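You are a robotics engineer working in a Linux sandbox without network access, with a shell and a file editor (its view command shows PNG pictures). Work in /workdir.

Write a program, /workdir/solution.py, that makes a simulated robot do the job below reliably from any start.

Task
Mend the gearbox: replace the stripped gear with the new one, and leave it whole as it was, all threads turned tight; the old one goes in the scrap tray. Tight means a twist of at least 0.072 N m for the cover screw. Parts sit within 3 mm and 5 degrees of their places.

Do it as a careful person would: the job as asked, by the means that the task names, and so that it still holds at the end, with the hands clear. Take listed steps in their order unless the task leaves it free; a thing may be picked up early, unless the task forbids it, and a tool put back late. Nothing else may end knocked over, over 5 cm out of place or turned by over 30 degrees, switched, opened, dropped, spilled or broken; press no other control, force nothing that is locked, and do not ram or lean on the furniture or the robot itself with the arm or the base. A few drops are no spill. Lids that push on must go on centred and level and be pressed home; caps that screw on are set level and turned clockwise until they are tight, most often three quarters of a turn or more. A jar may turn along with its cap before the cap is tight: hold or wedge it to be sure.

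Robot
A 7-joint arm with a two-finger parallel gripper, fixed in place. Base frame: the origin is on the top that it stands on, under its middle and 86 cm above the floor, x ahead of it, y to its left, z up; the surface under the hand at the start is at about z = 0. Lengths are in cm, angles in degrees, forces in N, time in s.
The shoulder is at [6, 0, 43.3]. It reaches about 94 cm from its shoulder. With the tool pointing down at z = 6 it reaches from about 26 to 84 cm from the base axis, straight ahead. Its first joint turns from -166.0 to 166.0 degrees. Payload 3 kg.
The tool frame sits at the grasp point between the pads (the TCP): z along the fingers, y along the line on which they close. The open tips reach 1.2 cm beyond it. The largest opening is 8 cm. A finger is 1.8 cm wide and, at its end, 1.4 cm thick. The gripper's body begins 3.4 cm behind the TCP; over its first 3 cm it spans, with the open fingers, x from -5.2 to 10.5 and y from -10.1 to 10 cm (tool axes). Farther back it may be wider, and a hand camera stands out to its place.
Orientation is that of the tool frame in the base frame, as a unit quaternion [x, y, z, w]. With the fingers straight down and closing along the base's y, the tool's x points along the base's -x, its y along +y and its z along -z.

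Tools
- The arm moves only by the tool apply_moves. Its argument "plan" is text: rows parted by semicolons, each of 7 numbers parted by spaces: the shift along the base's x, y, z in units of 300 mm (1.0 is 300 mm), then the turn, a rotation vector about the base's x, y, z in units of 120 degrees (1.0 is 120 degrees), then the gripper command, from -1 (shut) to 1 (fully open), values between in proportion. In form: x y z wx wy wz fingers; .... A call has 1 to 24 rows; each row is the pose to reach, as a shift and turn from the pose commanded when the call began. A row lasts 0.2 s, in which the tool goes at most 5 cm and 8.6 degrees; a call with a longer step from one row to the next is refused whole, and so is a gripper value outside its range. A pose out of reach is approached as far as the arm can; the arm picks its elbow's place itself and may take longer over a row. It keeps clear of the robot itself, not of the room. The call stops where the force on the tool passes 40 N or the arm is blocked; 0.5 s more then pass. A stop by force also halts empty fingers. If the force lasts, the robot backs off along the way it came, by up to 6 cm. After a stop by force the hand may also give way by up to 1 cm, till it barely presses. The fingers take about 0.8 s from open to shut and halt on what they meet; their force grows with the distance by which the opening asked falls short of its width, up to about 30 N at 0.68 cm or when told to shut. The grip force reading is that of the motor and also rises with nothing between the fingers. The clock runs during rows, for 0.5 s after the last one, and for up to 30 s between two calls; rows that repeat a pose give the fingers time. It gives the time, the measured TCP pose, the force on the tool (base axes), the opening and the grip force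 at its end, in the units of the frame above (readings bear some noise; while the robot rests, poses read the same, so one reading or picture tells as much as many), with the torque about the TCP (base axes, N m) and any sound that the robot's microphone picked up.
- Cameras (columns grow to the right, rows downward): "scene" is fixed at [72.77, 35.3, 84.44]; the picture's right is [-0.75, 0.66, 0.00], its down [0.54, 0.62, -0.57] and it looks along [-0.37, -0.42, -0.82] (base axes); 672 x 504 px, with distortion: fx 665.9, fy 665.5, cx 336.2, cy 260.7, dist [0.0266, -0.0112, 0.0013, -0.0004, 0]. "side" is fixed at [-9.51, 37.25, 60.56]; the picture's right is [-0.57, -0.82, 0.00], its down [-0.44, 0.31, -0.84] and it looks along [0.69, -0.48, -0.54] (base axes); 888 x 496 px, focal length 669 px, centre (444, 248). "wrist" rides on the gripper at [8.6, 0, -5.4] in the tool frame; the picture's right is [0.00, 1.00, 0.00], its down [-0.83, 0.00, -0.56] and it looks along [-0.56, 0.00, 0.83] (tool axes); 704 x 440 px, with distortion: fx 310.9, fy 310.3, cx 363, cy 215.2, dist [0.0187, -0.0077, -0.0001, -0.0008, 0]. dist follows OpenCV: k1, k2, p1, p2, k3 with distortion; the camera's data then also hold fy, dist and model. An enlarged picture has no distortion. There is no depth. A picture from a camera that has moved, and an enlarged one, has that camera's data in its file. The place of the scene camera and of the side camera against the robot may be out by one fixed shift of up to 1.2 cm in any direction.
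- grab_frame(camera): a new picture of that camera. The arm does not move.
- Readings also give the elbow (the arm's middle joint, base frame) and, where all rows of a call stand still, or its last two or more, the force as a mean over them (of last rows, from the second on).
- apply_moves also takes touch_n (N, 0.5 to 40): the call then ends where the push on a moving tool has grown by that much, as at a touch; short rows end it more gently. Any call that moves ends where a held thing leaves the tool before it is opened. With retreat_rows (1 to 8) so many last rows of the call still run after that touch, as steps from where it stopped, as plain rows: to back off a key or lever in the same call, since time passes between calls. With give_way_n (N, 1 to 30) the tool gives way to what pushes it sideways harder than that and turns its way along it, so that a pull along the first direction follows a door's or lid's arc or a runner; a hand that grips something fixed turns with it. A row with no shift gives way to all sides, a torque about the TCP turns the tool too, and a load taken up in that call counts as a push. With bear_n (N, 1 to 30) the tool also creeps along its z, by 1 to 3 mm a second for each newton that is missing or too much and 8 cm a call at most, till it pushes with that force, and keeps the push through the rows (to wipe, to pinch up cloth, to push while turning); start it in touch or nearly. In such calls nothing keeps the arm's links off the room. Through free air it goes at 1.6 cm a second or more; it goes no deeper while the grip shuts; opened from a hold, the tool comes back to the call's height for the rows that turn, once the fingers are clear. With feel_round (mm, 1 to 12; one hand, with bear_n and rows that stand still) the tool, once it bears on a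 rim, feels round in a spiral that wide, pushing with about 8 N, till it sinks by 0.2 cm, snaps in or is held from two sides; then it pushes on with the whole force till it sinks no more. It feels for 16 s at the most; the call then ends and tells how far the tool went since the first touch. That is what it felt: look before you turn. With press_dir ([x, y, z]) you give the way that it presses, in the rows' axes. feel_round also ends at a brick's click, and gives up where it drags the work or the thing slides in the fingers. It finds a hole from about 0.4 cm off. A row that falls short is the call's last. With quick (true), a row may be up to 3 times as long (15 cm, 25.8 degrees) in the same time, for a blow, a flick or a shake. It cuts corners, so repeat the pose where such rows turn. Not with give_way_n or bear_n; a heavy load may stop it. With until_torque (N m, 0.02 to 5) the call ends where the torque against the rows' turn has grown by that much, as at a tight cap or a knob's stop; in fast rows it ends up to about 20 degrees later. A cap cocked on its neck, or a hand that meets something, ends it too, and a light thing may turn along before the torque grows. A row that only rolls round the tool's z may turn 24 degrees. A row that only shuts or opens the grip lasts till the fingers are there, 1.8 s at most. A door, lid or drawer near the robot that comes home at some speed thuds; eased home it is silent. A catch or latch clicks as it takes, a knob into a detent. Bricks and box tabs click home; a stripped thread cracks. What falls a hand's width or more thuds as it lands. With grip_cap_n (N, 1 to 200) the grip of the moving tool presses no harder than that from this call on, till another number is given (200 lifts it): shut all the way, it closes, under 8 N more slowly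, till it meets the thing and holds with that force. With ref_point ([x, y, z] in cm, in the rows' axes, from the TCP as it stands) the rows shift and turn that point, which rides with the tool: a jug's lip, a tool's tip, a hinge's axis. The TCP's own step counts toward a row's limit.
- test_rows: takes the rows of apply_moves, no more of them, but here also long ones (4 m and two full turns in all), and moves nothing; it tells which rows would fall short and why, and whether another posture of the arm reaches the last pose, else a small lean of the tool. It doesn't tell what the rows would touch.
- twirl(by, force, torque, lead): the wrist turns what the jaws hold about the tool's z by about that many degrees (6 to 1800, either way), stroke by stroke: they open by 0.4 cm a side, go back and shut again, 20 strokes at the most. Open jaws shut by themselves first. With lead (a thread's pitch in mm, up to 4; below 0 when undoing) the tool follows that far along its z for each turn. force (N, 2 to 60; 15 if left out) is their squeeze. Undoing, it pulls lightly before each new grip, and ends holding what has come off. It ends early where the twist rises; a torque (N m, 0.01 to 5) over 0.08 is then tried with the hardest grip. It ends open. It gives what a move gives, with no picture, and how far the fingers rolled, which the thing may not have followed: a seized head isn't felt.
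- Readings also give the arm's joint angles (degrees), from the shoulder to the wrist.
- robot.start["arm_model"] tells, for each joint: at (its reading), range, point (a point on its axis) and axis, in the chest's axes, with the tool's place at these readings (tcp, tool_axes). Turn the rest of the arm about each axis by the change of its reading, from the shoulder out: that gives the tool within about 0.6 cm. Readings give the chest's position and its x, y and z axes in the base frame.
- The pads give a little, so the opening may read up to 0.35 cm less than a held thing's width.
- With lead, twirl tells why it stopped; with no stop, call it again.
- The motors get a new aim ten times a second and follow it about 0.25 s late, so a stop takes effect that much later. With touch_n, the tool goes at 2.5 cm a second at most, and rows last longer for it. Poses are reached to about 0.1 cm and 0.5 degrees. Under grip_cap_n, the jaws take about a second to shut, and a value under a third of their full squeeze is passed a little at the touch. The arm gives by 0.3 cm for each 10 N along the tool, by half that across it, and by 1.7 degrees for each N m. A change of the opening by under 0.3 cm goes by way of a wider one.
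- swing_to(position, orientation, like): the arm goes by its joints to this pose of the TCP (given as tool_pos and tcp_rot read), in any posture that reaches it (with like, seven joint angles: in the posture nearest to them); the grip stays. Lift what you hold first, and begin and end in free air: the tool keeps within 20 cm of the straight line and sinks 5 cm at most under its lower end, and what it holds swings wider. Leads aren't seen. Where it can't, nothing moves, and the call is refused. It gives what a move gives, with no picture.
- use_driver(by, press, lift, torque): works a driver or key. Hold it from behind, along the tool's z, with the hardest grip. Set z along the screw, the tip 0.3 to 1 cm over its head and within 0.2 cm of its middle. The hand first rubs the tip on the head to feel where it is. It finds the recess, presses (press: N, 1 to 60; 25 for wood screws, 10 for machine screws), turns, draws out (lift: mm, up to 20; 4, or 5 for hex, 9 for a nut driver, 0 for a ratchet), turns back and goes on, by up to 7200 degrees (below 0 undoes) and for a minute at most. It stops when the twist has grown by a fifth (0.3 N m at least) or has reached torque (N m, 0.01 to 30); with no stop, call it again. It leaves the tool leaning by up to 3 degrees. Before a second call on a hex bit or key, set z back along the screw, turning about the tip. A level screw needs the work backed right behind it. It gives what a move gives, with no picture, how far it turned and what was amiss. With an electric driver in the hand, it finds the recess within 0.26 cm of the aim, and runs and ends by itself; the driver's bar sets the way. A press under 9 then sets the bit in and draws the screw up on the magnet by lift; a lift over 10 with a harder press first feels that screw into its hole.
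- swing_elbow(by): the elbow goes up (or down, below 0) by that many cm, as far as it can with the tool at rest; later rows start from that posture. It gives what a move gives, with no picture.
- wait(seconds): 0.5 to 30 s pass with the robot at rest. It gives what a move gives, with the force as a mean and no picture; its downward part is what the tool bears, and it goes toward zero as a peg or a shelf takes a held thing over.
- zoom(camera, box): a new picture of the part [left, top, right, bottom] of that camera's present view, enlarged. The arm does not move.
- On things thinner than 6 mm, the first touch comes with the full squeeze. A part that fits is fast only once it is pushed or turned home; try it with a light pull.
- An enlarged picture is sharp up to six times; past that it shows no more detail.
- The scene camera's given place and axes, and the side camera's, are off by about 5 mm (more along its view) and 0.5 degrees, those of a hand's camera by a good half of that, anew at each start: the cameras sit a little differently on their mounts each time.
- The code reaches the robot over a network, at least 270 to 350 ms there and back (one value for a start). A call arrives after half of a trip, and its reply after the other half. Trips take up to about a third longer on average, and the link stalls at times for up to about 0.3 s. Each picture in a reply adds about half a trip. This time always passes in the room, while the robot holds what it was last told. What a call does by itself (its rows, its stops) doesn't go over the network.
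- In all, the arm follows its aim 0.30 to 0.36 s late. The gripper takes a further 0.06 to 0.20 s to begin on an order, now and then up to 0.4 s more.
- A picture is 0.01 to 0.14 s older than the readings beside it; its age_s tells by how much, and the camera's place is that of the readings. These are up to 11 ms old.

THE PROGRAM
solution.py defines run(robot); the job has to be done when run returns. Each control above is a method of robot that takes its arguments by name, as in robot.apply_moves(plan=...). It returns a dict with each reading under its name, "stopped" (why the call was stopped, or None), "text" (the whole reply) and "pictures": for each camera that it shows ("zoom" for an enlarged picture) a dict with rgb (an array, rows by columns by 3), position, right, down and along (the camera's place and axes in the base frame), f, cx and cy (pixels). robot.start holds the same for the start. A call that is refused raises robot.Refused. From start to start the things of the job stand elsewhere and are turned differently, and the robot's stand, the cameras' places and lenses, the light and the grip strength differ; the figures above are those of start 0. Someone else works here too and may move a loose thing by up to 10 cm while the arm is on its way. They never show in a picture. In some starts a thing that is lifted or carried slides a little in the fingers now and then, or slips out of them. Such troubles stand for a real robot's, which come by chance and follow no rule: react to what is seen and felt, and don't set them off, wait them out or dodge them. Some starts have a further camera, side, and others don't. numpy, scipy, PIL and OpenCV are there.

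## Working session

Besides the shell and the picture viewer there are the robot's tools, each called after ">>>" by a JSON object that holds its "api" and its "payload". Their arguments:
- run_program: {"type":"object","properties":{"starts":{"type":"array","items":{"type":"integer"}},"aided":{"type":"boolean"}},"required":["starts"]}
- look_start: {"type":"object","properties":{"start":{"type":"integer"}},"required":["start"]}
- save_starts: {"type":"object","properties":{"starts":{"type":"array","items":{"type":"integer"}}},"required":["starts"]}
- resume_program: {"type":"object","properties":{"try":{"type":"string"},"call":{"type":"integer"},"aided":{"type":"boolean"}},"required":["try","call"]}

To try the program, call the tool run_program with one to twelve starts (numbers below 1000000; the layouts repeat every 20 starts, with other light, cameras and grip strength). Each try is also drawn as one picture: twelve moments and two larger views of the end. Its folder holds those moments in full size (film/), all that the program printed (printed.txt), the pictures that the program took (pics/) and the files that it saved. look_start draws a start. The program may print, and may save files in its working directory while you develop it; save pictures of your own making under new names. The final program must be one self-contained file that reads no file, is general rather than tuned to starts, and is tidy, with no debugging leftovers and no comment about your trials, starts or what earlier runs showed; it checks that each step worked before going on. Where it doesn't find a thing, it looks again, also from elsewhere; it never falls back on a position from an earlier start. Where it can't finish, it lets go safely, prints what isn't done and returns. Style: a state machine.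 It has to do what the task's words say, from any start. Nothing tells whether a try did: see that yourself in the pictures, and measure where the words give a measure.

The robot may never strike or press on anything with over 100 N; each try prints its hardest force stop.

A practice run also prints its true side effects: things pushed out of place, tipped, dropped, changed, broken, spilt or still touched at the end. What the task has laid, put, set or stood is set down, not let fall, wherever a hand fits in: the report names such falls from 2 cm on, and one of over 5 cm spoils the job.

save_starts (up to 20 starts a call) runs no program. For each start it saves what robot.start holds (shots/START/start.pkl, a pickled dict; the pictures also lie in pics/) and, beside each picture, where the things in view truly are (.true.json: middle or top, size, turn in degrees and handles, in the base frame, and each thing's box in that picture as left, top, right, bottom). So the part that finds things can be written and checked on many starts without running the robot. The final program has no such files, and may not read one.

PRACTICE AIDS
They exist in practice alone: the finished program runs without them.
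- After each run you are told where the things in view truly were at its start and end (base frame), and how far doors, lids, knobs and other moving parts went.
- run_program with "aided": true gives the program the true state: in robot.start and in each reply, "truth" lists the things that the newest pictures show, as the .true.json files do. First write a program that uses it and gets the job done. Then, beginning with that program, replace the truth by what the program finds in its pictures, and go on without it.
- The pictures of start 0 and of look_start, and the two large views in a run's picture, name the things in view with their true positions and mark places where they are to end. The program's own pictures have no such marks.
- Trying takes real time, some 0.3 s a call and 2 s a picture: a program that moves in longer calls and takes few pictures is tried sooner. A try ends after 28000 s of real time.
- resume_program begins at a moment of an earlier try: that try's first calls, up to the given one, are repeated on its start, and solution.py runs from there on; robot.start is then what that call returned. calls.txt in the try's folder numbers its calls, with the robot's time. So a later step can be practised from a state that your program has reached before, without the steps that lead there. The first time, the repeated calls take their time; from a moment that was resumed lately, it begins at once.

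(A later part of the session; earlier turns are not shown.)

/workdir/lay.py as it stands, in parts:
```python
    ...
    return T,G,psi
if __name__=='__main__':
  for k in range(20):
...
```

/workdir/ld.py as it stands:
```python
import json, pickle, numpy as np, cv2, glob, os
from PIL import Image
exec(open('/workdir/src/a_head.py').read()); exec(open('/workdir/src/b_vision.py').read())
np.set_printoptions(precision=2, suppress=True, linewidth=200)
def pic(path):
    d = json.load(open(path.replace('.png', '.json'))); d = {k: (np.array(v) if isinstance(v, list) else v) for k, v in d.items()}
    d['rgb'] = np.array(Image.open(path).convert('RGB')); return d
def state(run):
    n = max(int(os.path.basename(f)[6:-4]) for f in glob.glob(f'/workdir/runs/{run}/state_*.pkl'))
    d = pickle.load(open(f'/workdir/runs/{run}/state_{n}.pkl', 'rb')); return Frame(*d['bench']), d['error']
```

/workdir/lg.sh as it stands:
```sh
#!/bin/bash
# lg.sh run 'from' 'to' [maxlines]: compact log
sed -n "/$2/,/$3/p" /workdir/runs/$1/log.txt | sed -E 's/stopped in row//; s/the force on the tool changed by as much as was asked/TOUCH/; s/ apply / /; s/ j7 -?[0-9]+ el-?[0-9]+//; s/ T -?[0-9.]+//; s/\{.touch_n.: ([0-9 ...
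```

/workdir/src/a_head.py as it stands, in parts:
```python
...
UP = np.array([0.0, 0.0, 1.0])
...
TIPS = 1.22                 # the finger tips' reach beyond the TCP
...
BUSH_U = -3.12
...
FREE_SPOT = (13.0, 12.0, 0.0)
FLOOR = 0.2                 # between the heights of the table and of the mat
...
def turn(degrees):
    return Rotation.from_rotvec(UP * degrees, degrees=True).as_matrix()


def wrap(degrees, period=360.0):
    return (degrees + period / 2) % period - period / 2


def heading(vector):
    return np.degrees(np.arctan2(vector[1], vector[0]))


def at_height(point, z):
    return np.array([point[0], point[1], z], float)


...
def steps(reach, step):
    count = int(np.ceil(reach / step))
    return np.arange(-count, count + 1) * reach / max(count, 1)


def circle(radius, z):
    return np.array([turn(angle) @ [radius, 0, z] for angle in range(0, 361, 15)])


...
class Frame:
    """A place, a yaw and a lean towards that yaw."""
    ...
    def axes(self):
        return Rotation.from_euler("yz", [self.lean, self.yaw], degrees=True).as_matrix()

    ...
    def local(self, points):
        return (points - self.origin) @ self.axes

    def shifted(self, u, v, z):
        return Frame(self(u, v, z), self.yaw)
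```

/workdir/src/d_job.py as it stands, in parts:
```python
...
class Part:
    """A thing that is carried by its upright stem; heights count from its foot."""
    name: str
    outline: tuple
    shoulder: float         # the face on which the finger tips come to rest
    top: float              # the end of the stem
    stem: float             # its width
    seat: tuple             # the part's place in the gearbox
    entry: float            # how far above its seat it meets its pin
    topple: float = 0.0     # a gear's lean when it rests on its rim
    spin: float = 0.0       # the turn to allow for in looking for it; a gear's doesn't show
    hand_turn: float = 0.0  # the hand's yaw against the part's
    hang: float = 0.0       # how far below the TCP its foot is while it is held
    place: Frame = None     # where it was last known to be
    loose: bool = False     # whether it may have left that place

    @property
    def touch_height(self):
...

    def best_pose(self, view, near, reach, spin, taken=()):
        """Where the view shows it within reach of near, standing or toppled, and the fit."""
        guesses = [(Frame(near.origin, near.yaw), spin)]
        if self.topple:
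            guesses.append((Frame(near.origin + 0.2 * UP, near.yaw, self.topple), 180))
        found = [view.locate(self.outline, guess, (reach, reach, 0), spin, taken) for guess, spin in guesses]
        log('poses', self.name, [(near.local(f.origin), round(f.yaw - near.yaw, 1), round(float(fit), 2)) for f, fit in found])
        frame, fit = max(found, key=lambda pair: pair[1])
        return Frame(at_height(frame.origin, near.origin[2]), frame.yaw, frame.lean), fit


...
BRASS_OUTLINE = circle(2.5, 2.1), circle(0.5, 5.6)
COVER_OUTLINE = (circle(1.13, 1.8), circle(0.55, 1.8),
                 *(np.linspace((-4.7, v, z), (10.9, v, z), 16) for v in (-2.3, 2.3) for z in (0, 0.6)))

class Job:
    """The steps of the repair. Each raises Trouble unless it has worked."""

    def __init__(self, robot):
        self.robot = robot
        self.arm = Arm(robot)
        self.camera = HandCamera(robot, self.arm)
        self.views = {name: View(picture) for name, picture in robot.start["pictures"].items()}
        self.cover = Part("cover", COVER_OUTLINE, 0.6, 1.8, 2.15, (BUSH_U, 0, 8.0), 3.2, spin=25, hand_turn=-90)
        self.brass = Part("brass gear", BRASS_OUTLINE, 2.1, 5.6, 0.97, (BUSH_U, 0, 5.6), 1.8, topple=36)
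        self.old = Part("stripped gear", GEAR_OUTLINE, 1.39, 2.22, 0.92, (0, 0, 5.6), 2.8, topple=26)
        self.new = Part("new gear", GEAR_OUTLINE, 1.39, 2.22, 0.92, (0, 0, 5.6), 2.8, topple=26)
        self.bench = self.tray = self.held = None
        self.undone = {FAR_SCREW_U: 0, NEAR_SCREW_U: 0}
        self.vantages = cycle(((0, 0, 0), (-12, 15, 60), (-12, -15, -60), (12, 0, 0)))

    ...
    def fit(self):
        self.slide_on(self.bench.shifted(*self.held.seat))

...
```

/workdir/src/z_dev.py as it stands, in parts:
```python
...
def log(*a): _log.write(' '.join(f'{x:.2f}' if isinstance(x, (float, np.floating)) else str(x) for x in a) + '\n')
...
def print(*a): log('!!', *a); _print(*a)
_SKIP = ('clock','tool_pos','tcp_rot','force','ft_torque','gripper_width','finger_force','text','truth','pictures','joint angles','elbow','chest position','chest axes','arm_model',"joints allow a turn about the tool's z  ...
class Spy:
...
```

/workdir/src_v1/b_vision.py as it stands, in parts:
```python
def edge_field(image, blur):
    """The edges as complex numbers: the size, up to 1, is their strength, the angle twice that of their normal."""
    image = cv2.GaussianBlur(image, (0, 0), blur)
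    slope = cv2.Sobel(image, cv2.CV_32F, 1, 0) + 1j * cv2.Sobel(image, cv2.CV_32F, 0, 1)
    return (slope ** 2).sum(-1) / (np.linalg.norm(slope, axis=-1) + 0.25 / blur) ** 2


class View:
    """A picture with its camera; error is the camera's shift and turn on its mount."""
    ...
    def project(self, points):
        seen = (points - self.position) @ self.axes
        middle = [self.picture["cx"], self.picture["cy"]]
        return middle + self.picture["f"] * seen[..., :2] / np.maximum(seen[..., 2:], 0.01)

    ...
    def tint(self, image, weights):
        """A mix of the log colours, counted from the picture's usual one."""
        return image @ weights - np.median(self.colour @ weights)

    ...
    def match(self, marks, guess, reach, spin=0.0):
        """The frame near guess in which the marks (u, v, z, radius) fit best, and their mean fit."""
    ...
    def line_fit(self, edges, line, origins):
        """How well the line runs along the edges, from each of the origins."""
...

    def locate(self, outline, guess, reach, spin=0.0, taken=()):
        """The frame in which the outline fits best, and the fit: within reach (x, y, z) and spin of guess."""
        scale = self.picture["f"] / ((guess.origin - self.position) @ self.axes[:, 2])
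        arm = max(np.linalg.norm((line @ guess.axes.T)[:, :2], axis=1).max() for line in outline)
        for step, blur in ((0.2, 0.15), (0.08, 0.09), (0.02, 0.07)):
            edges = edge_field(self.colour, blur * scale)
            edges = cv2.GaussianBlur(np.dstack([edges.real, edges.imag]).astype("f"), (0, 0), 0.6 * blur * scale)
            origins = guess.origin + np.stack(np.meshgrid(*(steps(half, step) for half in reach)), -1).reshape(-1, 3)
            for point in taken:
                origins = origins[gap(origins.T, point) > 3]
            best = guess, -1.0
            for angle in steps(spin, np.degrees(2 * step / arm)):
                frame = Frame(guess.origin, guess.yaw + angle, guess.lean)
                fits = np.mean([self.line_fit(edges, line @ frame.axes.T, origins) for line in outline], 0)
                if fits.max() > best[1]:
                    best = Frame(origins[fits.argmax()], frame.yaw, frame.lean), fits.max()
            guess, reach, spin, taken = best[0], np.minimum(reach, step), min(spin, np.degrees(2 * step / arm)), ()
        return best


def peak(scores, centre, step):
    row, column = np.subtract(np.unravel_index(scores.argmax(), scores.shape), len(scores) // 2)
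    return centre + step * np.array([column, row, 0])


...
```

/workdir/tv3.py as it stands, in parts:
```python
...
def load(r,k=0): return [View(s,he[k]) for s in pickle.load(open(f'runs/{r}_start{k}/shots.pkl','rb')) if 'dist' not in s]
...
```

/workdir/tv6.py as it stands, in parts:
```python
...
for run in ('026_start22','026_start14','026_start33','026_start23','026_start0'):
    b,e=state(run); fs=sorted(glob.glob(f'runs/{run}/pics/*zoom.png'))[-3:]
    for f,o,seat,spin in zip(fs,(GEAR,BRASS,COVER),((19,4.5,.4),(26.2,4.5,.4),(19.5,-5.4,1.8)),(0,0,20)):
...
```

View /workdir/view/m.png

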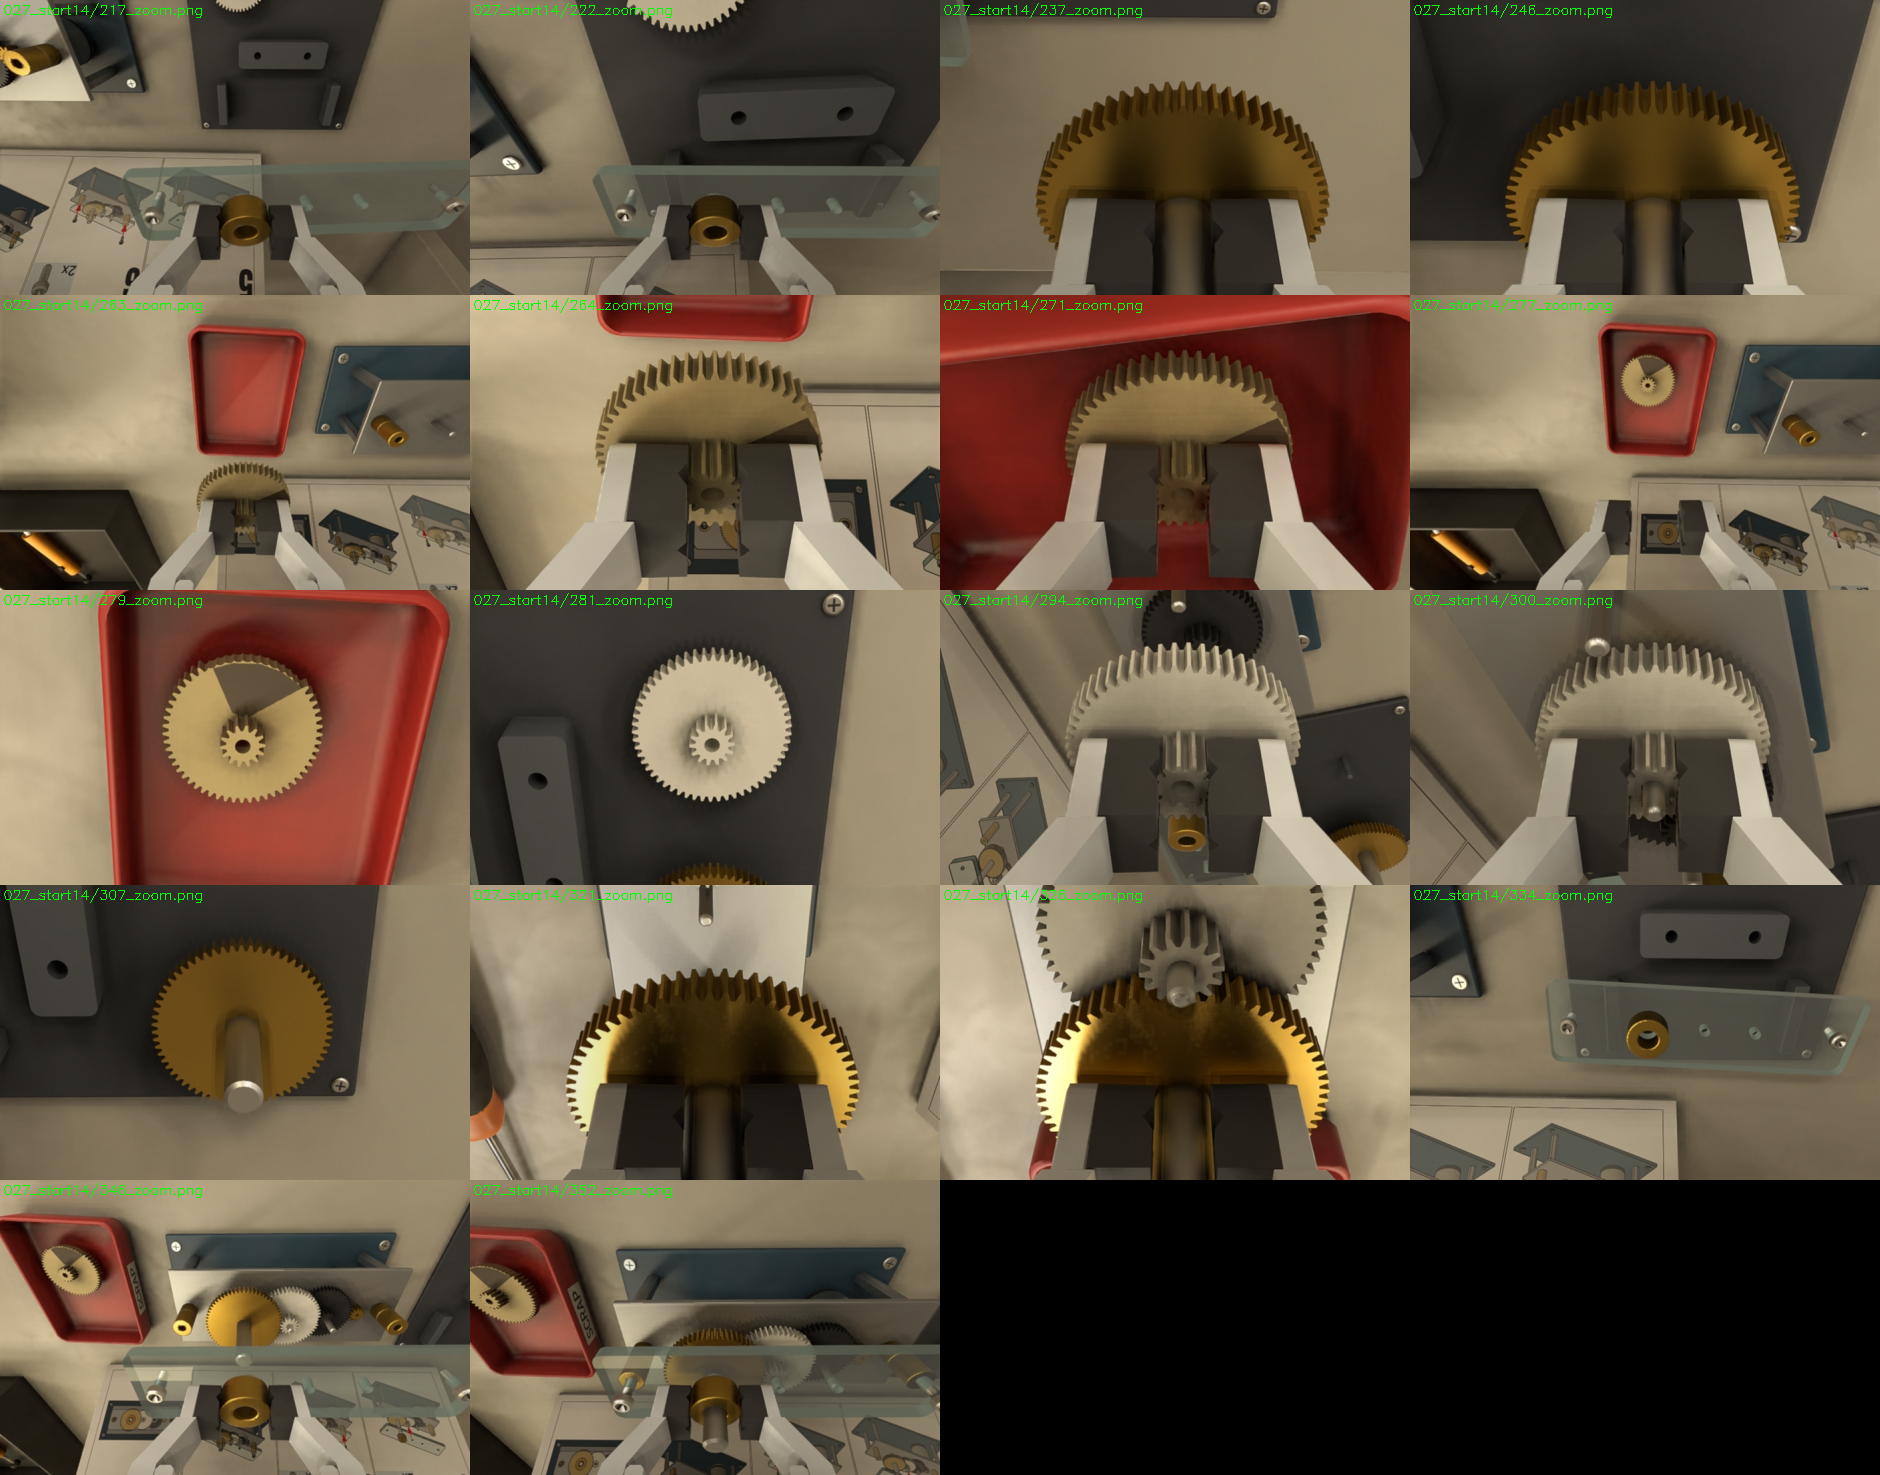

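```bash
cd /workdir; cat > tv7.py <<'E'
from ld import *
import re, sys
def samples(runs):
    for run in runs:
        b,e=state(run); st=pickle.load(open(f'runs/{run}/start.pkl','rb')); w=View(st['pictures']['wrist'])
        A=Rotation.from_quat(st['tcp_rot']).as_matrix(); m0=(w.position-st['tool_pos'])@A; m1=A.T@w.axes
        fs=sorted(glob.glob(f'runs/{run}/pics/*zoom.png')); L=open(f'runs/{run}/log.txt').read().split('\n')
        k=-1; tcp=None; truth={}
        zi=[i for i,l in enumerate(L) if re.match(r'\s+\d+ zoom',l)]
        for f,i in zip(fs,zi):
            g=[l for l in L[i+1:i+3] if l.startswith('GRIP')]
            if not g or 'cover' in g[0]: continue
            p=pic(f); v0=View(p); ax=v0.axes@m1.T; pos=v0.position-ax@m0
            yield run,os.path.basename(f)[:3],g[0].split()[1],View(p,e),pos,heading(-ax[:,0])
if __name__=='__main__':
    S=list(samples([f'027_start{s}' for s in (0,30,35,14,5,1)]))
    def arc(r,z,half=90): return np.array([turn(a)@[-r,0,z] for a in np.linspace(-half,half,25)])
    def curve(v,pos,yaw,lines,sh,slides,blur):
        scale=v.picture['f']/((pos-1.3*UP-v.position)@v.axes[:,2])
        E=edge_field(v.colour,blur*scale); E=cv2.GaussianBlur(np.dstack([E.real,E.imag]).astype('f'),(0,0),.6*blur*scale)
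        o=pos-UP*(TIPS+.1+sh+slides[:,None])
        return np.mean([v.line_fit(E,l@turn(yaw).T,o) for l in lines],0)
    for name,mk,blur in (('both circ',lambda r,z:[circle(r,z),circle(r,z-.5)],.12),('both arcs',lambda r,z:[arc(r,z),arc(r,z-.5)],.12),('both arcs',lambda r,z:[arc(r,z),arc(r,z-.5)],.09),('both arcs',lambda r,z:[arc(r,z),arc(r,z-.5)],.15),('low arc',lambda r,z:[arc(r,z-.5)],.12)):
        print(name,blur); out={}
        for run,n,part,v,pos,yaw in S:
            r,sh,top=(2.5,2.1,3.4) if part=='brass' else (2.2,1.39,.8)
            sl=np.arange(-.2,top,.02); c=curve(v,pos,yaw,mk(r,sh),sh,sl,blur)
            out.setdefault(part,[]).append(f'{sl[c.argmax()]:.2f}({c.max()*100:.0f})')
        for k in out: print('  ',k,' '.join(out[k]))
E
python3 tv7.py
```

```text
both circ 0.12
   brass 1.58(33) 1.52(30) -0.04(19) -0.04(25) -0.02(24) 0.08(15) 0.08(22) 0.52(24) 0.08(19) -0.12(16) -0.14(22) -0.12(26) 1.00(23) 0.42(18) 0.04(23) -0.06(26) -0.04(24) -0.06(16) -0.06(23) -0.04(29) -0.04(21)
   stripped 0.22(33) -0.16(28) 0.04(32) -0.14(28) 0.06(28) -0.16(36) -0.02(27) 0.12(32) 0.04(31) -0.10(35) -0.10(30) -0.12(29)
   new -0.20(19) -0.16(23) -0.04(25) -0.06(31) 0.66(22) 0.24(30) 0.42(27) 0.02(30) 0.60(26) 0.22(30) 0.14(24) -0.00(26) -0.06(18) -0.02(25) 0.12(18) -0.06(27)
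both arcs 0.12
   brass 1.38(71) 1.00(66) -0.00(62) -0.00(68) -0.00(67) 0.06(61) 0.08(71) 0.48(70) 0.10(62) 0.40(70) 0.02(72) 0.28(63) 0.92(50) 0.40(70) 0.02(73) -0.06(59) -0.02(52) 0.46(69) 0.08(73) 0.26(65) 1.02(51)
   stripped -0.08(62) -0.06(58) 0.06(66) 0.04(61) 0.06(62) -0.06(66) -0.00(57) 0.02(77) 0.04(67) 0.06(71) -0.02(62) -0.02(57)
   new -0.08(37) -0.10(59) -0.06(57) -0.04(68) 0.22(58) 0.22(68) 0.44(61) 0.04(65) 0.54(60) 0.16(65) 0.12(54) 0.06(62) 0.04(47) -0.00(60) 0.14(42) 0.04(60)
both arcs 0.09
   brass 1.36(65) 1.00(63) -0.02(59) -0.02(64) -0.02(63) 0.06(58) 0.06(66) 0.50(61) 0.08(56) 0.40(63) 0.02(67) 0.30(61) 0.74(48) -0.02(64) 0.02(70) -0.06(60) -0.04(49) 0.48(61) 0.08(67) -0.04(65) 0.90(47)
   stripped -0.10(63) -0.06(59) 0.06(65) 0.06(60) 0.02(63) 0.04(61) -0.00(57) 0.04(70) 0.02(64) 0.06(68) -0.06(61) -0.02(56)
   new -0.10(28) -0.08(48) -0.06(54) -0.04(63) 0.20(56) 0.24(65) 0.50(53) 0.02(60) 0.12(54) 0.16(61) 0.08(41) 0.10(51) 0.04(38) 0.06(49) 0.10(32) 0.08(48)
both arcs 0.15
   brass 1.40(73) 1.06(66) 0.28(61) -0.00(67) -0.00(65) 0.10(59) 0.08(70) 0.48(73) 0.40(63) 0.42(73) 0.02(72) 0.32(61) 1.08(52) 0.42(74) 0.04(72) 0.32(53) 0.44(51) 0.48(73) 0.08(73) 0.32(64) 1.18(53)
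   stripped 0.30(61) -0.04(53) 0.04(62) 0.02(56) 0.44(59) -0.08(65) 0.54(57) 0.02(78) 0.48(68) 0.06(69) 0.36(65) -0.00(51)
   new -0.08(38) -0.14(60) 0.44(60) -0.06(63) 0.68(58) 0.22(64) 0.46(65) 0.04(60) 0.56(64) 0.16(61) 0.12(58) -0.00(66) -0.00(50) -0.08(63) 0.16(44) -0.02(63)
low arc 0.12
   brass 1.12(78) 1.10(68) 0.06(72) 0.06(71) 0.06(68) 0.14(67) 0.14(73) 0.24(79) 0.20(71) 0.16(78) 0.10(70) 0.06(69) 0.82(53) 0.16(80) 0.12(72) 0.02(65) 0.12(58) 0.22(77) 0.16(69) 0.08(71) 0.96(53)
   stripped 0.02(70) -0.04(56) 0.18(68) -0.20(61) 0.18(72) -0.20(68) 0.12(60) -0.20(77) 0.12(78) -0.00(72) 0.08(73) -0.20(54)
   new 0.02(42) -0.20(56) 0.10(67) -0.06(65) 0.36(69) -0.20(71) 0.18(72) 0.06(65) 0.30(72) 0.16(64) 0.18(54) -0.20(65) 0.16(42) -0.20(60) 0.22(46) -0.20(62)
```

```bash
cd /workdir; W=210 ./lg.sh 027_start0 '== fetch the brass' 'XXX' 200 | sed -E 's/np.float64//g; s/array//g; s/ F \[[^]]*\]//' | awk 'NR>=12' | head -95
```

```text
 283 589.4 [26.2 4.52 3.79] y-177 w 2.26 0.00 
 284 591.0 [26.2 4.51 3.78] y-177 w 0.96 29.70 
 285 594.0 t15 [26.22 4.52 6.07] y-177 w 0.96 30.30 
 truth brass out [26.2 4.5 5.5] y0 t0
== fit the brass gear call 285
 286 596.6 [26.39 4.55 14.43] y-177 w 0.00 23.50 6: the held thing left the tool 
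 truth brass out [38.3 6.9 1.8] y-101 t120
!! Trouble: a move was stopped ( 6: the held thing left the tool; the commanded pose is now the measured one).
 287 598.3 [26.39 4.56 14.44] y-177 w 1.01 0.10 
 truth brass out [40.5 5.9 1.8] y-45 t120
== fetch the brass gear call 287
 288 599.7 [26.19 4.47 14.44] y-177 w 1.01 0.00 
 truth brass out [35.4 2.7 1.8] y145 t120
 289 zoom {'camera': 'wrist'}
 truth brass out [36.5 1.3 1.8] y138 t120
poses brass gear [(([1.61, 1.39, 0. ]), (0.0), 0.06), (([-0.54, -0.95, 0.2 ]), (-80.1), 0.18)]
 290 606.6 [26.23 4.51 14.47] y6 w 1.01 0.10 
 truth brass out [37. 1. 1.8] y136 t120
 291 610.6 [26.2 4.5 14.56] y-90 w 1.01 0.00 
 292 zoom {'camera': 'wrist'}
poses brass gear [(([-12.18, 1.51, 0. ]), (0.0), 0.28), (([-2.12, -6.55, 0.2 ]), (-93.9), 0.51)]
 293 618.3 [24.01 -3.37 14.29] y-90 w 1.01 0.00 
 294 zoom {'camera': 'wrist'}
poses brass gear [(([-1.03, -0.59, -0.75]), (0.0), 0.17), (([ 0.69, -0.84, 0.75]), (159.3), 0.17)]
 295 625.1 [26.34 4.46 14.51] y90 w 1.01 0.00 
 296 626.4 [26.3 4.46 14.54] y90 w 1.01 0.00 
 297 zoom {'camera': 'wrist'}
poses brass gear [(([-12.31, -2.82, 0. ]), (0.0), 0.37), (([-2.61, 12.26, 0.2 ]), (80.5), 0.38)]
 298 634.7 [23.76 18.03 14.42] y90 w 1.01 0.00 
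 299 zoom {'camera': 'wrist'}
poses brass gear [(([-0.34, -0.8 , -0.24]), (0.0), 0.09), (([-0.97, 1.32, -0.46]), (-32.7), 0.09)]
 300 639.1 [26.28 4.47 14.64] y-0 w 1.01 0.00 
 301 zoom {'camera': 'wrist'}
poses brass gear [(([-6.91, -8.52, 0. ]), (0.0), 0.35), (([-3.23, 13.09, 0.2 ]), (87.3), 0.4)]
 302 647.1 [22.87 18.6 14.24] y-0 w 1.01 0.00 
 303 zoom {'camera': 'wrist'}
poses brass gear [(([-0.19, 1.32, -0.14]), (0.0), 0.05), (([-0.85, 1.74, -0.37]), (12.0), 0.19)]
 304 651.5 [12.9 -0.1 14.71] y-90 w 1.01 0.00 
 truth scrap tra [-25.5 -5.7 1.3] y8 t0
 305 zoom {'camera': 'wrist'}
poses brass gear [(([-8.09, -0.32, 0. ]), (0.0), 0.4), (([-10.72, -12.92, 0.2 ]), (-95.4), 0.47)]
 306 659.5 [ 2.08 -14.2 14.51] y-90 w 1.01 0.00 
 307 zoom {'camera': 'wrist'}
poses brass gear [(([-0.03, -0.69, -0.02]), (0.0), 0.12), (([-0.4 , 1.26, -0.04]), (43.4), 0.2)]
 308 666.1 [12.61 -0.53 14.37] y83 w 1.01 0.10 
 309 667.6 [12.98 0.1 14.49] y90 w 1.01 0.10 
 310 zoom {'camera': 'wrist'}
poses brass gear [(([-7.87, 0.42, 0. ]), (0.0), 0.37), (([2.55, 6.65, 0.2 ]), (80.5), 0.49)]
 311 675.8 [15.67 7.88 14.56] y90 w 1.01 0.00 
 312 zoom {'camera': 'wrist'}
poses brass gear [(([-0.89, -0.27, -0.64]), (0.0), 0.17), (([-0.18, -1.39, 0.12]), (-147.7), 0.14)]
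 313 680.3 [13.27 0.16 14.58] y0 w 1.01 0.10 
 truth scrap tra [-25.5 -5.7 1.3] y8 t0
 314 zoom {'camera': 'wrist'}
poses brass gear [(([ 4.47, -4.65, 0. ]), (0.0), 0.35), (([ 8.64, -5.51, 0.2 ]), (170.7), 0.38)]
 315 688.0 [20.44 -5.12 14.57] y0 w 1.01 0.10 
 316 zoom {'camera': 'wrist'}
poses brass gear [(([0.93, 0.24, 0.67]), (0.0), 0.17), (([-0.56, -0.14, -0.16]), (8.1), 0.42)]
pose [20.56 -5.43 2.47] -91.25 (np.True_, (2.723821418768419))
 318 693.1 [20.56 -5.37 14.5 ] y-91 w 1.01 0.10 
 319 695.1 [20.56 -5.37 14.51] y-91 w 5.18 0.10 
 320 699.4 t5 [20.57 -5.4 6.69] y-91 w 5.18 0.10 
 321 700.8 [20.57 -5.39 6.69] y-91 w 5.18 0.00 
 322 704.0 t5 [20.53 -5.52 5.19] y-91 w 5.18 0.10 
 323 707.4 [22.18 -5.46 5.12] y-91 w 1.05 0.10 
 324 709.0 [22.18 -5.45 5.11] y-91 w 2.25 0.10 
 325 711.2 [22.32 -5.42 14.41] y-91 w 2.25 0.00 
 326 712.7 [22.26 -5.52 14.48] y-91 w 2.25 0.00 
 327 zoom {'camera': 'wrist'}
poses brass gear [(([1.69, 0.24, 0. ]), (0.0), 0.15), (([-0.74, -0.49, 0.2 ]), (-3.3), 0.29)]
 328 714.9 [22.17 -5.44 14.5 ] y-90 w 2.25 0.20 
 329 zoom {'camera': 'wrist'}
poses brass gear [(([ 2.34, -1.2 , 0. ]), (0.0), 0.38), (([12.8 , 11.35, 0.2 ]), (62.1), 0.52)]
 330 723.3 [ 8.29 -17.56 14.65] y-90 w 2.25 0.10 
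 truth scrap tra [-25.5 -5.7 1.3] y8 t0
 331 zoom {'camera': 'wrist'}
poses brass gear [(([-0. , 1.37, -0. ]), (0.0), 0.22), (([ 0.61, -0.73, 0.69]), (12.2), 0.44)]
!! Trouble: the brass gear does not stand up.
 332 725.7 [ 8.31 -17.54 14.64] y-90 w 3.23 0.20 
== fetch the brass gear call 332
 333 731.6 [ 7.82 -18.24 14.48] y76 w 3.23 0.10 
 334 zoom {'camera': 'wrist'}
poses brass gear [(([-0.88, 0.36, -0.64]), (0.0), 0.06), (([0.75, 0.82, 0.79]), (-26.7), 0.16)]
 335 738.4 [ 8.06 -17. 14.54] y-90 w 3.23 0.20 
 336 zoom {'camera': 'wrist'}
poses brass gear [(([5.56, 3.46, 0. ]), (0.0), 0.28), (([4.99, 6.35, 0.2 ]), (15.9), 0.5)]
 337 745.6 [ 12.51 -24.89 14.55] y-90 w 3.23 0.10 
 338 zoom {'camera': 'wrist'}
poses brass gear [(([-0.71, 0.43, -0.52]), (0.0), 0.24), (([0.05, 1.47, 0.28]), (-7.9), 0.23)]
 339 752.3 [ 8.08 -16.94 14.47] y90 w 3.23 0.10 
 340 753.5 [ 8.1 -16.93 14.47] y90 w 3.23 0.10 
 341 zoom {'camera': 'wrist'}
poses brass gear [(([-11.3 , 6.84, 0. ]), (0.0), 0.42), (([-10.06, -6.99, 0.2 ]), (-178.6), 0.51)]
 342 761.3 [ 4.88 -3.97 14.26] y90 w 3.23 0.00 
 343 zoom {'camera': 'wrist'}
```

```bash
cd /workdir
python3 - <<'E'
p='src/b_vision.py'; s=open(p).read()
a=s.index('    def locate('); b=s.index('def peak(')
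s=s[:a]+'''    def locate(self, outline, guess, reach, spin=0.0, allowed=None):
        """The frame within reach (x, y, z) and spin of guess in which the outline fits best, and the fit."""
        scale = self.picture["f"] / ((guess.origin - self.position) @ self.axes[:, 2])
        arm = max(np.linalg.norm((line @ guess.axes.T)[:, :2], axis=1).max() for line in outline)
        weights = [np.linalg.norm(np.diff(line, axis=0), axis=1).sum() ** 0.5 for line in outline]
        for step, blur in ((0.2, 0.15), (0.08, 0.1), (0.02, 0.09)):
            edges = edge_field(self.colour, blur * scale)
            edges = cv2.GaussianBlur(np.dstack([edges.real, edges.imag]).astype("f"), (0, 0), 0.6 * blur * scale)
            origins = guess.origin + np.stack(np.meshgrid(*(steps(half, step) for half in reach)), -1).reshape(-1, 3)
            if allowed:
                origins = origins[allowed(origins)]
            if not len(origins):
                return guess, 0.0
            sights = (origins - self.position) / np.linalg.norm(origins - self.position, axis=1, keepdims=True)
            best, swing = (guess, -1.0), np.degrees(2 * step / arm)
            for angle in steps(spin, swing):
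                axes = turn(angle) @ guess.axes
                fits = np.average([self.line_fit(edges, line @ axes.T, origins) for line in outline], 0, weights)
                fits *= np.minimum(1, 2 * abs(sights @ axes[:, 2]))  # a disc seen edge on fits any straight edge
                if fits.max() > best[1]:
                    best = Frame(origins[fits.argmax()], guess.yaw + angle, guess.lean), fits.max()
            guess, reach, spin, allowed = best[0], np.minimum(reach, step), min(spin, swing), None
        return best

    def golden(self, points):
        """Which of the points have brass about them in the picture."""
        gold = cv2.blur((self.tint(self.colour, [0.5, 0.5, -1]) > 0.3).astype("f"), (31, 31))
        return cv2.remap(gold, self.project(points[:, None]).astype("f"), None, cv2.INTER_NEAREST)[:, 0] > 0.1


'''+s[b:]
open(p,'w').write(s)

p='src/d_job.py'; s=open(p).read()
a=s.index('    def best_pose('); b=s.index('COVER_OUTLINE =')
s=s[:a]+'''    def best_pose(self, view, near, reach, spin, allowed=None):
        """Where the view shows it within reach of near, standing or toppled, and the fit."""
        upright = Frame(at_height(near.origin, FLOOR) if near.lean else near.origin, near.yaw)
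        found = [view.locate(self.outline, upright, (reach, reach, 0), spin, allowed)]
        for lean in self.leans:
            lowest = (np.vstack(self.outline) @ Frame(UP, 0, lean).axes[2]).min()
            toppled = Frame(at_height(near.origin, FLOOR - lowest), 0, lean)
            found.append(view.locate(self.outline, toppled, (reach, reach, 0), 180, allowed))
        log('poses', self.name, ' '.join(f'{BENCH[0].local(f.origin)} y{wrap(f.yaw - BENCH[0].yaw):.1f} {fit:.2f};' for f, fit in found))
        return max(found, key=lambda pair: pair[1])


GEAR_OUTLINE = circle(2.2, 1.39), circle(2.2, 0.9), circle(0.2, 2.22)
BRASS_OUTLINE = circle(2.5, 2.1), circle(2.5, 1.6), circle(0.5, 5.6)
'''+s[b:]
s=s.replace("    topple: float = 0.0     # a gear's lean when it rests on its rim","    leans: tuple = ()       # the tilts at which a toppled gear comes to rest")
s=s.replace("topple=36","leans=(36, 120)").replace("topple=26","leans=(26,)")
open(p,'w').write(s)
E
cat > tv8.py <<'E'
from ld import *
import time, sys, re
src=open('src/d_job.py').read(); BENCH=[None]
def log(*a): print('   ',*a)
exec(src[:src.index('class Job')])
brass=Part("brass", BRASS_OUTLINE, 2.1, 5.6, 0.97, (BUSH_U, 0, 5.6), 1.8, leans=(36,120)); gear=Part("gear", GEAR_OUTLINE, 1.39, 2.22, 0.92, (0, 0, 5.6), 2.8, leans=(26,))
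cover=Part("cover", COVER_OUTLINE, 0.6, 1.8, 2.15, (BUSH_U, 0, 8.0), 3.2, spin=25, hand_turn=-90)
def zooms(run):
    fs=sorted(glob.glob(f'runs/{run}/pics/*zoom.png')); L=open(f'runs/{run}/log.txt').read().split('\n')
    zi=[i for i,l in enumerate(L) if re.match(r'\s+\d+ zoom',l)]
    return [(f,int(L[i].split()[0]),next((l for l in L[i+1:i+3] if not l.startswith(' ')),'')) for f,i in zip(fs[-len(zi):],zi)]
if __name__=='__main__':
  for run in ('027_start14','027_start5','027_start35'):
    b,e=state(run); BENCH[0]=b
    for f,n,l in zooms(run):
        if l.startswith('poses') and 'stripped' not in l:
            part,seat={'new':(gear,(19,4.5,.4)),'brass':(brass,(26.2,4.5,.4) if run[-2:]!='35' else (19.5,-5.4,2)),'cover':(cover,(19.5,-5.4,1.8))}[l.split()[1]]
            part.best_pose(View(pic(f),e),b.shifted(*seat),1.5,part.spin)
  run='027_start0'; b,e=state(run); BENCH[0]=b
  for f,n,l in zooms(run):
    if n in (292,297,301,305,310,314):
        v=View(pic(f),e); c=b(26.2,4.5,.2) if n<302 else b(13,0,.2); t=time.time()
        brass.best_pose(v,Frame(c,0),16,0,lambda o:v.golden(at2(o))) if 0 else brass.best_pose(v,Frame(c,0),16,0,lambda o:v.golden(o*[1,1,0]+2*UP)); print(n,f,round(time.time()-t,1))
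E
python3 tv8.py
```

```text
    poses gear [19.05  4.52  0.4 ] y0.0 0.69; [19.48  4.57  0.36] y-173.1 0.68;
    poses brass [26.2   4.52  0.4 ] y0.0 0.51; [27.37  4.57  0.38] y-175.8 0.51; [24.42  4.4   3.43] y3.4 0.51;
    poses cover [19.48 -5.4   1.8 ] y-3.1 0.57;
    poses gear [19.   4.5  0.4] y0.0 0.70; [19.54  4.48  0.36] y179.1 0.70;
    poses brass [26.18  4.55  0.4 ] y0.0 0.53; [27.37  4.58  0.38] y-176.7 0.52; [24.42  4.45  3.43] y2.9 0.53;
    poses cover [19.52 -5.42  1.8 ] y-2.1 0.59;
    poses gear [19.    4.55  0.4 ] y0.0 0.69; [19.41  4.57  0.36] y-173.6 0.69;
    poses gear [17.22  6.28  0.4 ] y0.0 0.00; [17.22  6.28  0.36] y77.6 0.00;
    poses brass [19.79 -5.42  2.  ] y0.0 0.50; [21.   -3.79  0.38] y-105.3 0.31; [18.58 -4.63  3.43] y-12.4 0.35;
    poses cover [19.79 -5.49  1.8 ] y-1.9 0.59;
    poses brass [18.18 -5.55  0.2 ] y0.0 0.30; [19.36 -5.55  0.38] y-6.6 0.27; [18.32 -3.9   3.43] y-91.6 0.28;
292 runs/027_start0/pics/337_zoom.png 1.1
    poses brass [36.6   0.22  0.2 ] y0.0 0.33; [37.89  0.24  0.38] y166.0 0.45; [35.72 -1.12  3.43] y55.7 0.48;
297 runs/027_start0/pics/343_zoom.png 0.9
    poses brass [20.42 -5.3   0.2 ] y0.0 0.19; [37.25  0.57  0.38] y-131.4 0.29; [34.02  1.78  3.43] y-20.9 0.30;
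301 runs/027_start0/pics/347_zoom.png 1.1
    poses brass [20.96 -5.52  0.2 ] y0.0 0.26; [21.78 -6.37  0.38] y144.6 0.28; [ 2.54 -0.72  3.43] y-143.0 0.33;
305 runs/027_start0/pics/351_zoom.png 1.0
    poses brass [18.9  -5.35  0.2 ] y0.0 0.23; [18.72 -5.28  0.38] y59.8 0.24; [2.87 0.92 3.43] y146.0 0.37;
310 runs/027_start0/pics/357_zoom.png 0.9
    poses brass [21.32 -5.33  0.2 ] y0.0 0.20; [21.3  -5.8   0.38] y163.9 0.28; [20.4  -7.26  3.43] y49.4 0.30;
314 runs/027_start0/pics/361_zoom.png 0.8
```

```bash
cd /workdir; cat > tv9.py <<'E'
from tv8 import *
def overlay(v,part,frames,crop=None):
    im=v.picture['rgb'].copy()
    for fr,col in zip(frames,((0,255,0),(255,0,0),(0,120,255))):
        for l in part.outline: cv2.polylines(im,[np.rint(v.project(fr.origin+l@fr.axes.T)*16).astype(np.int32)],False,col,1,cv2.LINE_AA,4)
    return im
def per_line(v,part,fr,blur=.09):
    scale=v.picture['f']/((fr.origin-v.position)@v.axes[:,2]); E=edge_field(v.colour,blur*scale); E=cv2.GaussianBlur(np.dstack([E.real,E.imag]).astype('f'),(0,0),.6*blur*scale)
    return np.array([v.line_fit(E,l@fr.axes.T,fr.origin[None])[0] for l in part.outline])
def all_poses(v,part,near,reach,allowed=None):
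    out=[v.locate(part.outline,near,(reach,reach,0),0,allowed)]
    for lean in part.leans:
        low=(np.vstack(part.outline)@Frame(UP,0,lean).axes[2]).min()
        out.append(v.locate(part.outline,Frame(at_height(near.origin,FLOOR-low),0,lean),(reach,reach,0),180,allowed))
    return out
if __name__=='__main__':
    ims=[]
    run='027_start14'; b,e=state(run)
    for f,part,seat in (('281',gear,(19,4.5,.4)),('307',brass,(26.2,4.5,.4))):
        v=View(pic(f'runs/{run}/pics/{f}_zoom.png'),e); P=all_poses(v,part,b.shifted(*seat),1.5)
        for fr,fit in P: print(part.name,fr.lean,per_line(v,part,fr))
        ims.append(overlay(v,part,[p[0] for p in P]))
    run='027_start0'; b,e=state(run)
    for f in ('343','347'):
        v=View(pic(f'runs/{run}/pics/{f}_zoom.png'),e); P=all_poses(v,brass,b.shifted(26.2,4.5,.2),16,lambda o:v.golden(o*[1,1,0]+2*UP))
        for fr,fit in P: print(f,fr.lean,per_line(v,brass,fr))
        ims.append(overlay(v,brass,[p[0] for p in P]))
    Image.fromarray(np.vstack([np.hstack(ims[:2]),np.hstack(ims[2:])])).save('view/m.png')
E
python3 tv9.py
```

```text
gear 0.0 [0.81 0.59 0.68]
gear 26 [ 0.81  0.77 -0.07]
brass 0.0 [0.64 0.39 0.46]
brass 36 [ 0.63  0.6  -0.02]
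brass 120 [0.49 0.7  0.23]
343 0.0 [0.35 0.41 0.21]
343 36 [0.57 0.54 0.12]
343 120 [0.59 0.64 0.07]
347 0.0 [0.25 0.22 0.1 ]
347 36 [0.35 0.28 0.01]
347 120 [ 0.36  0.34 -0.08]
```

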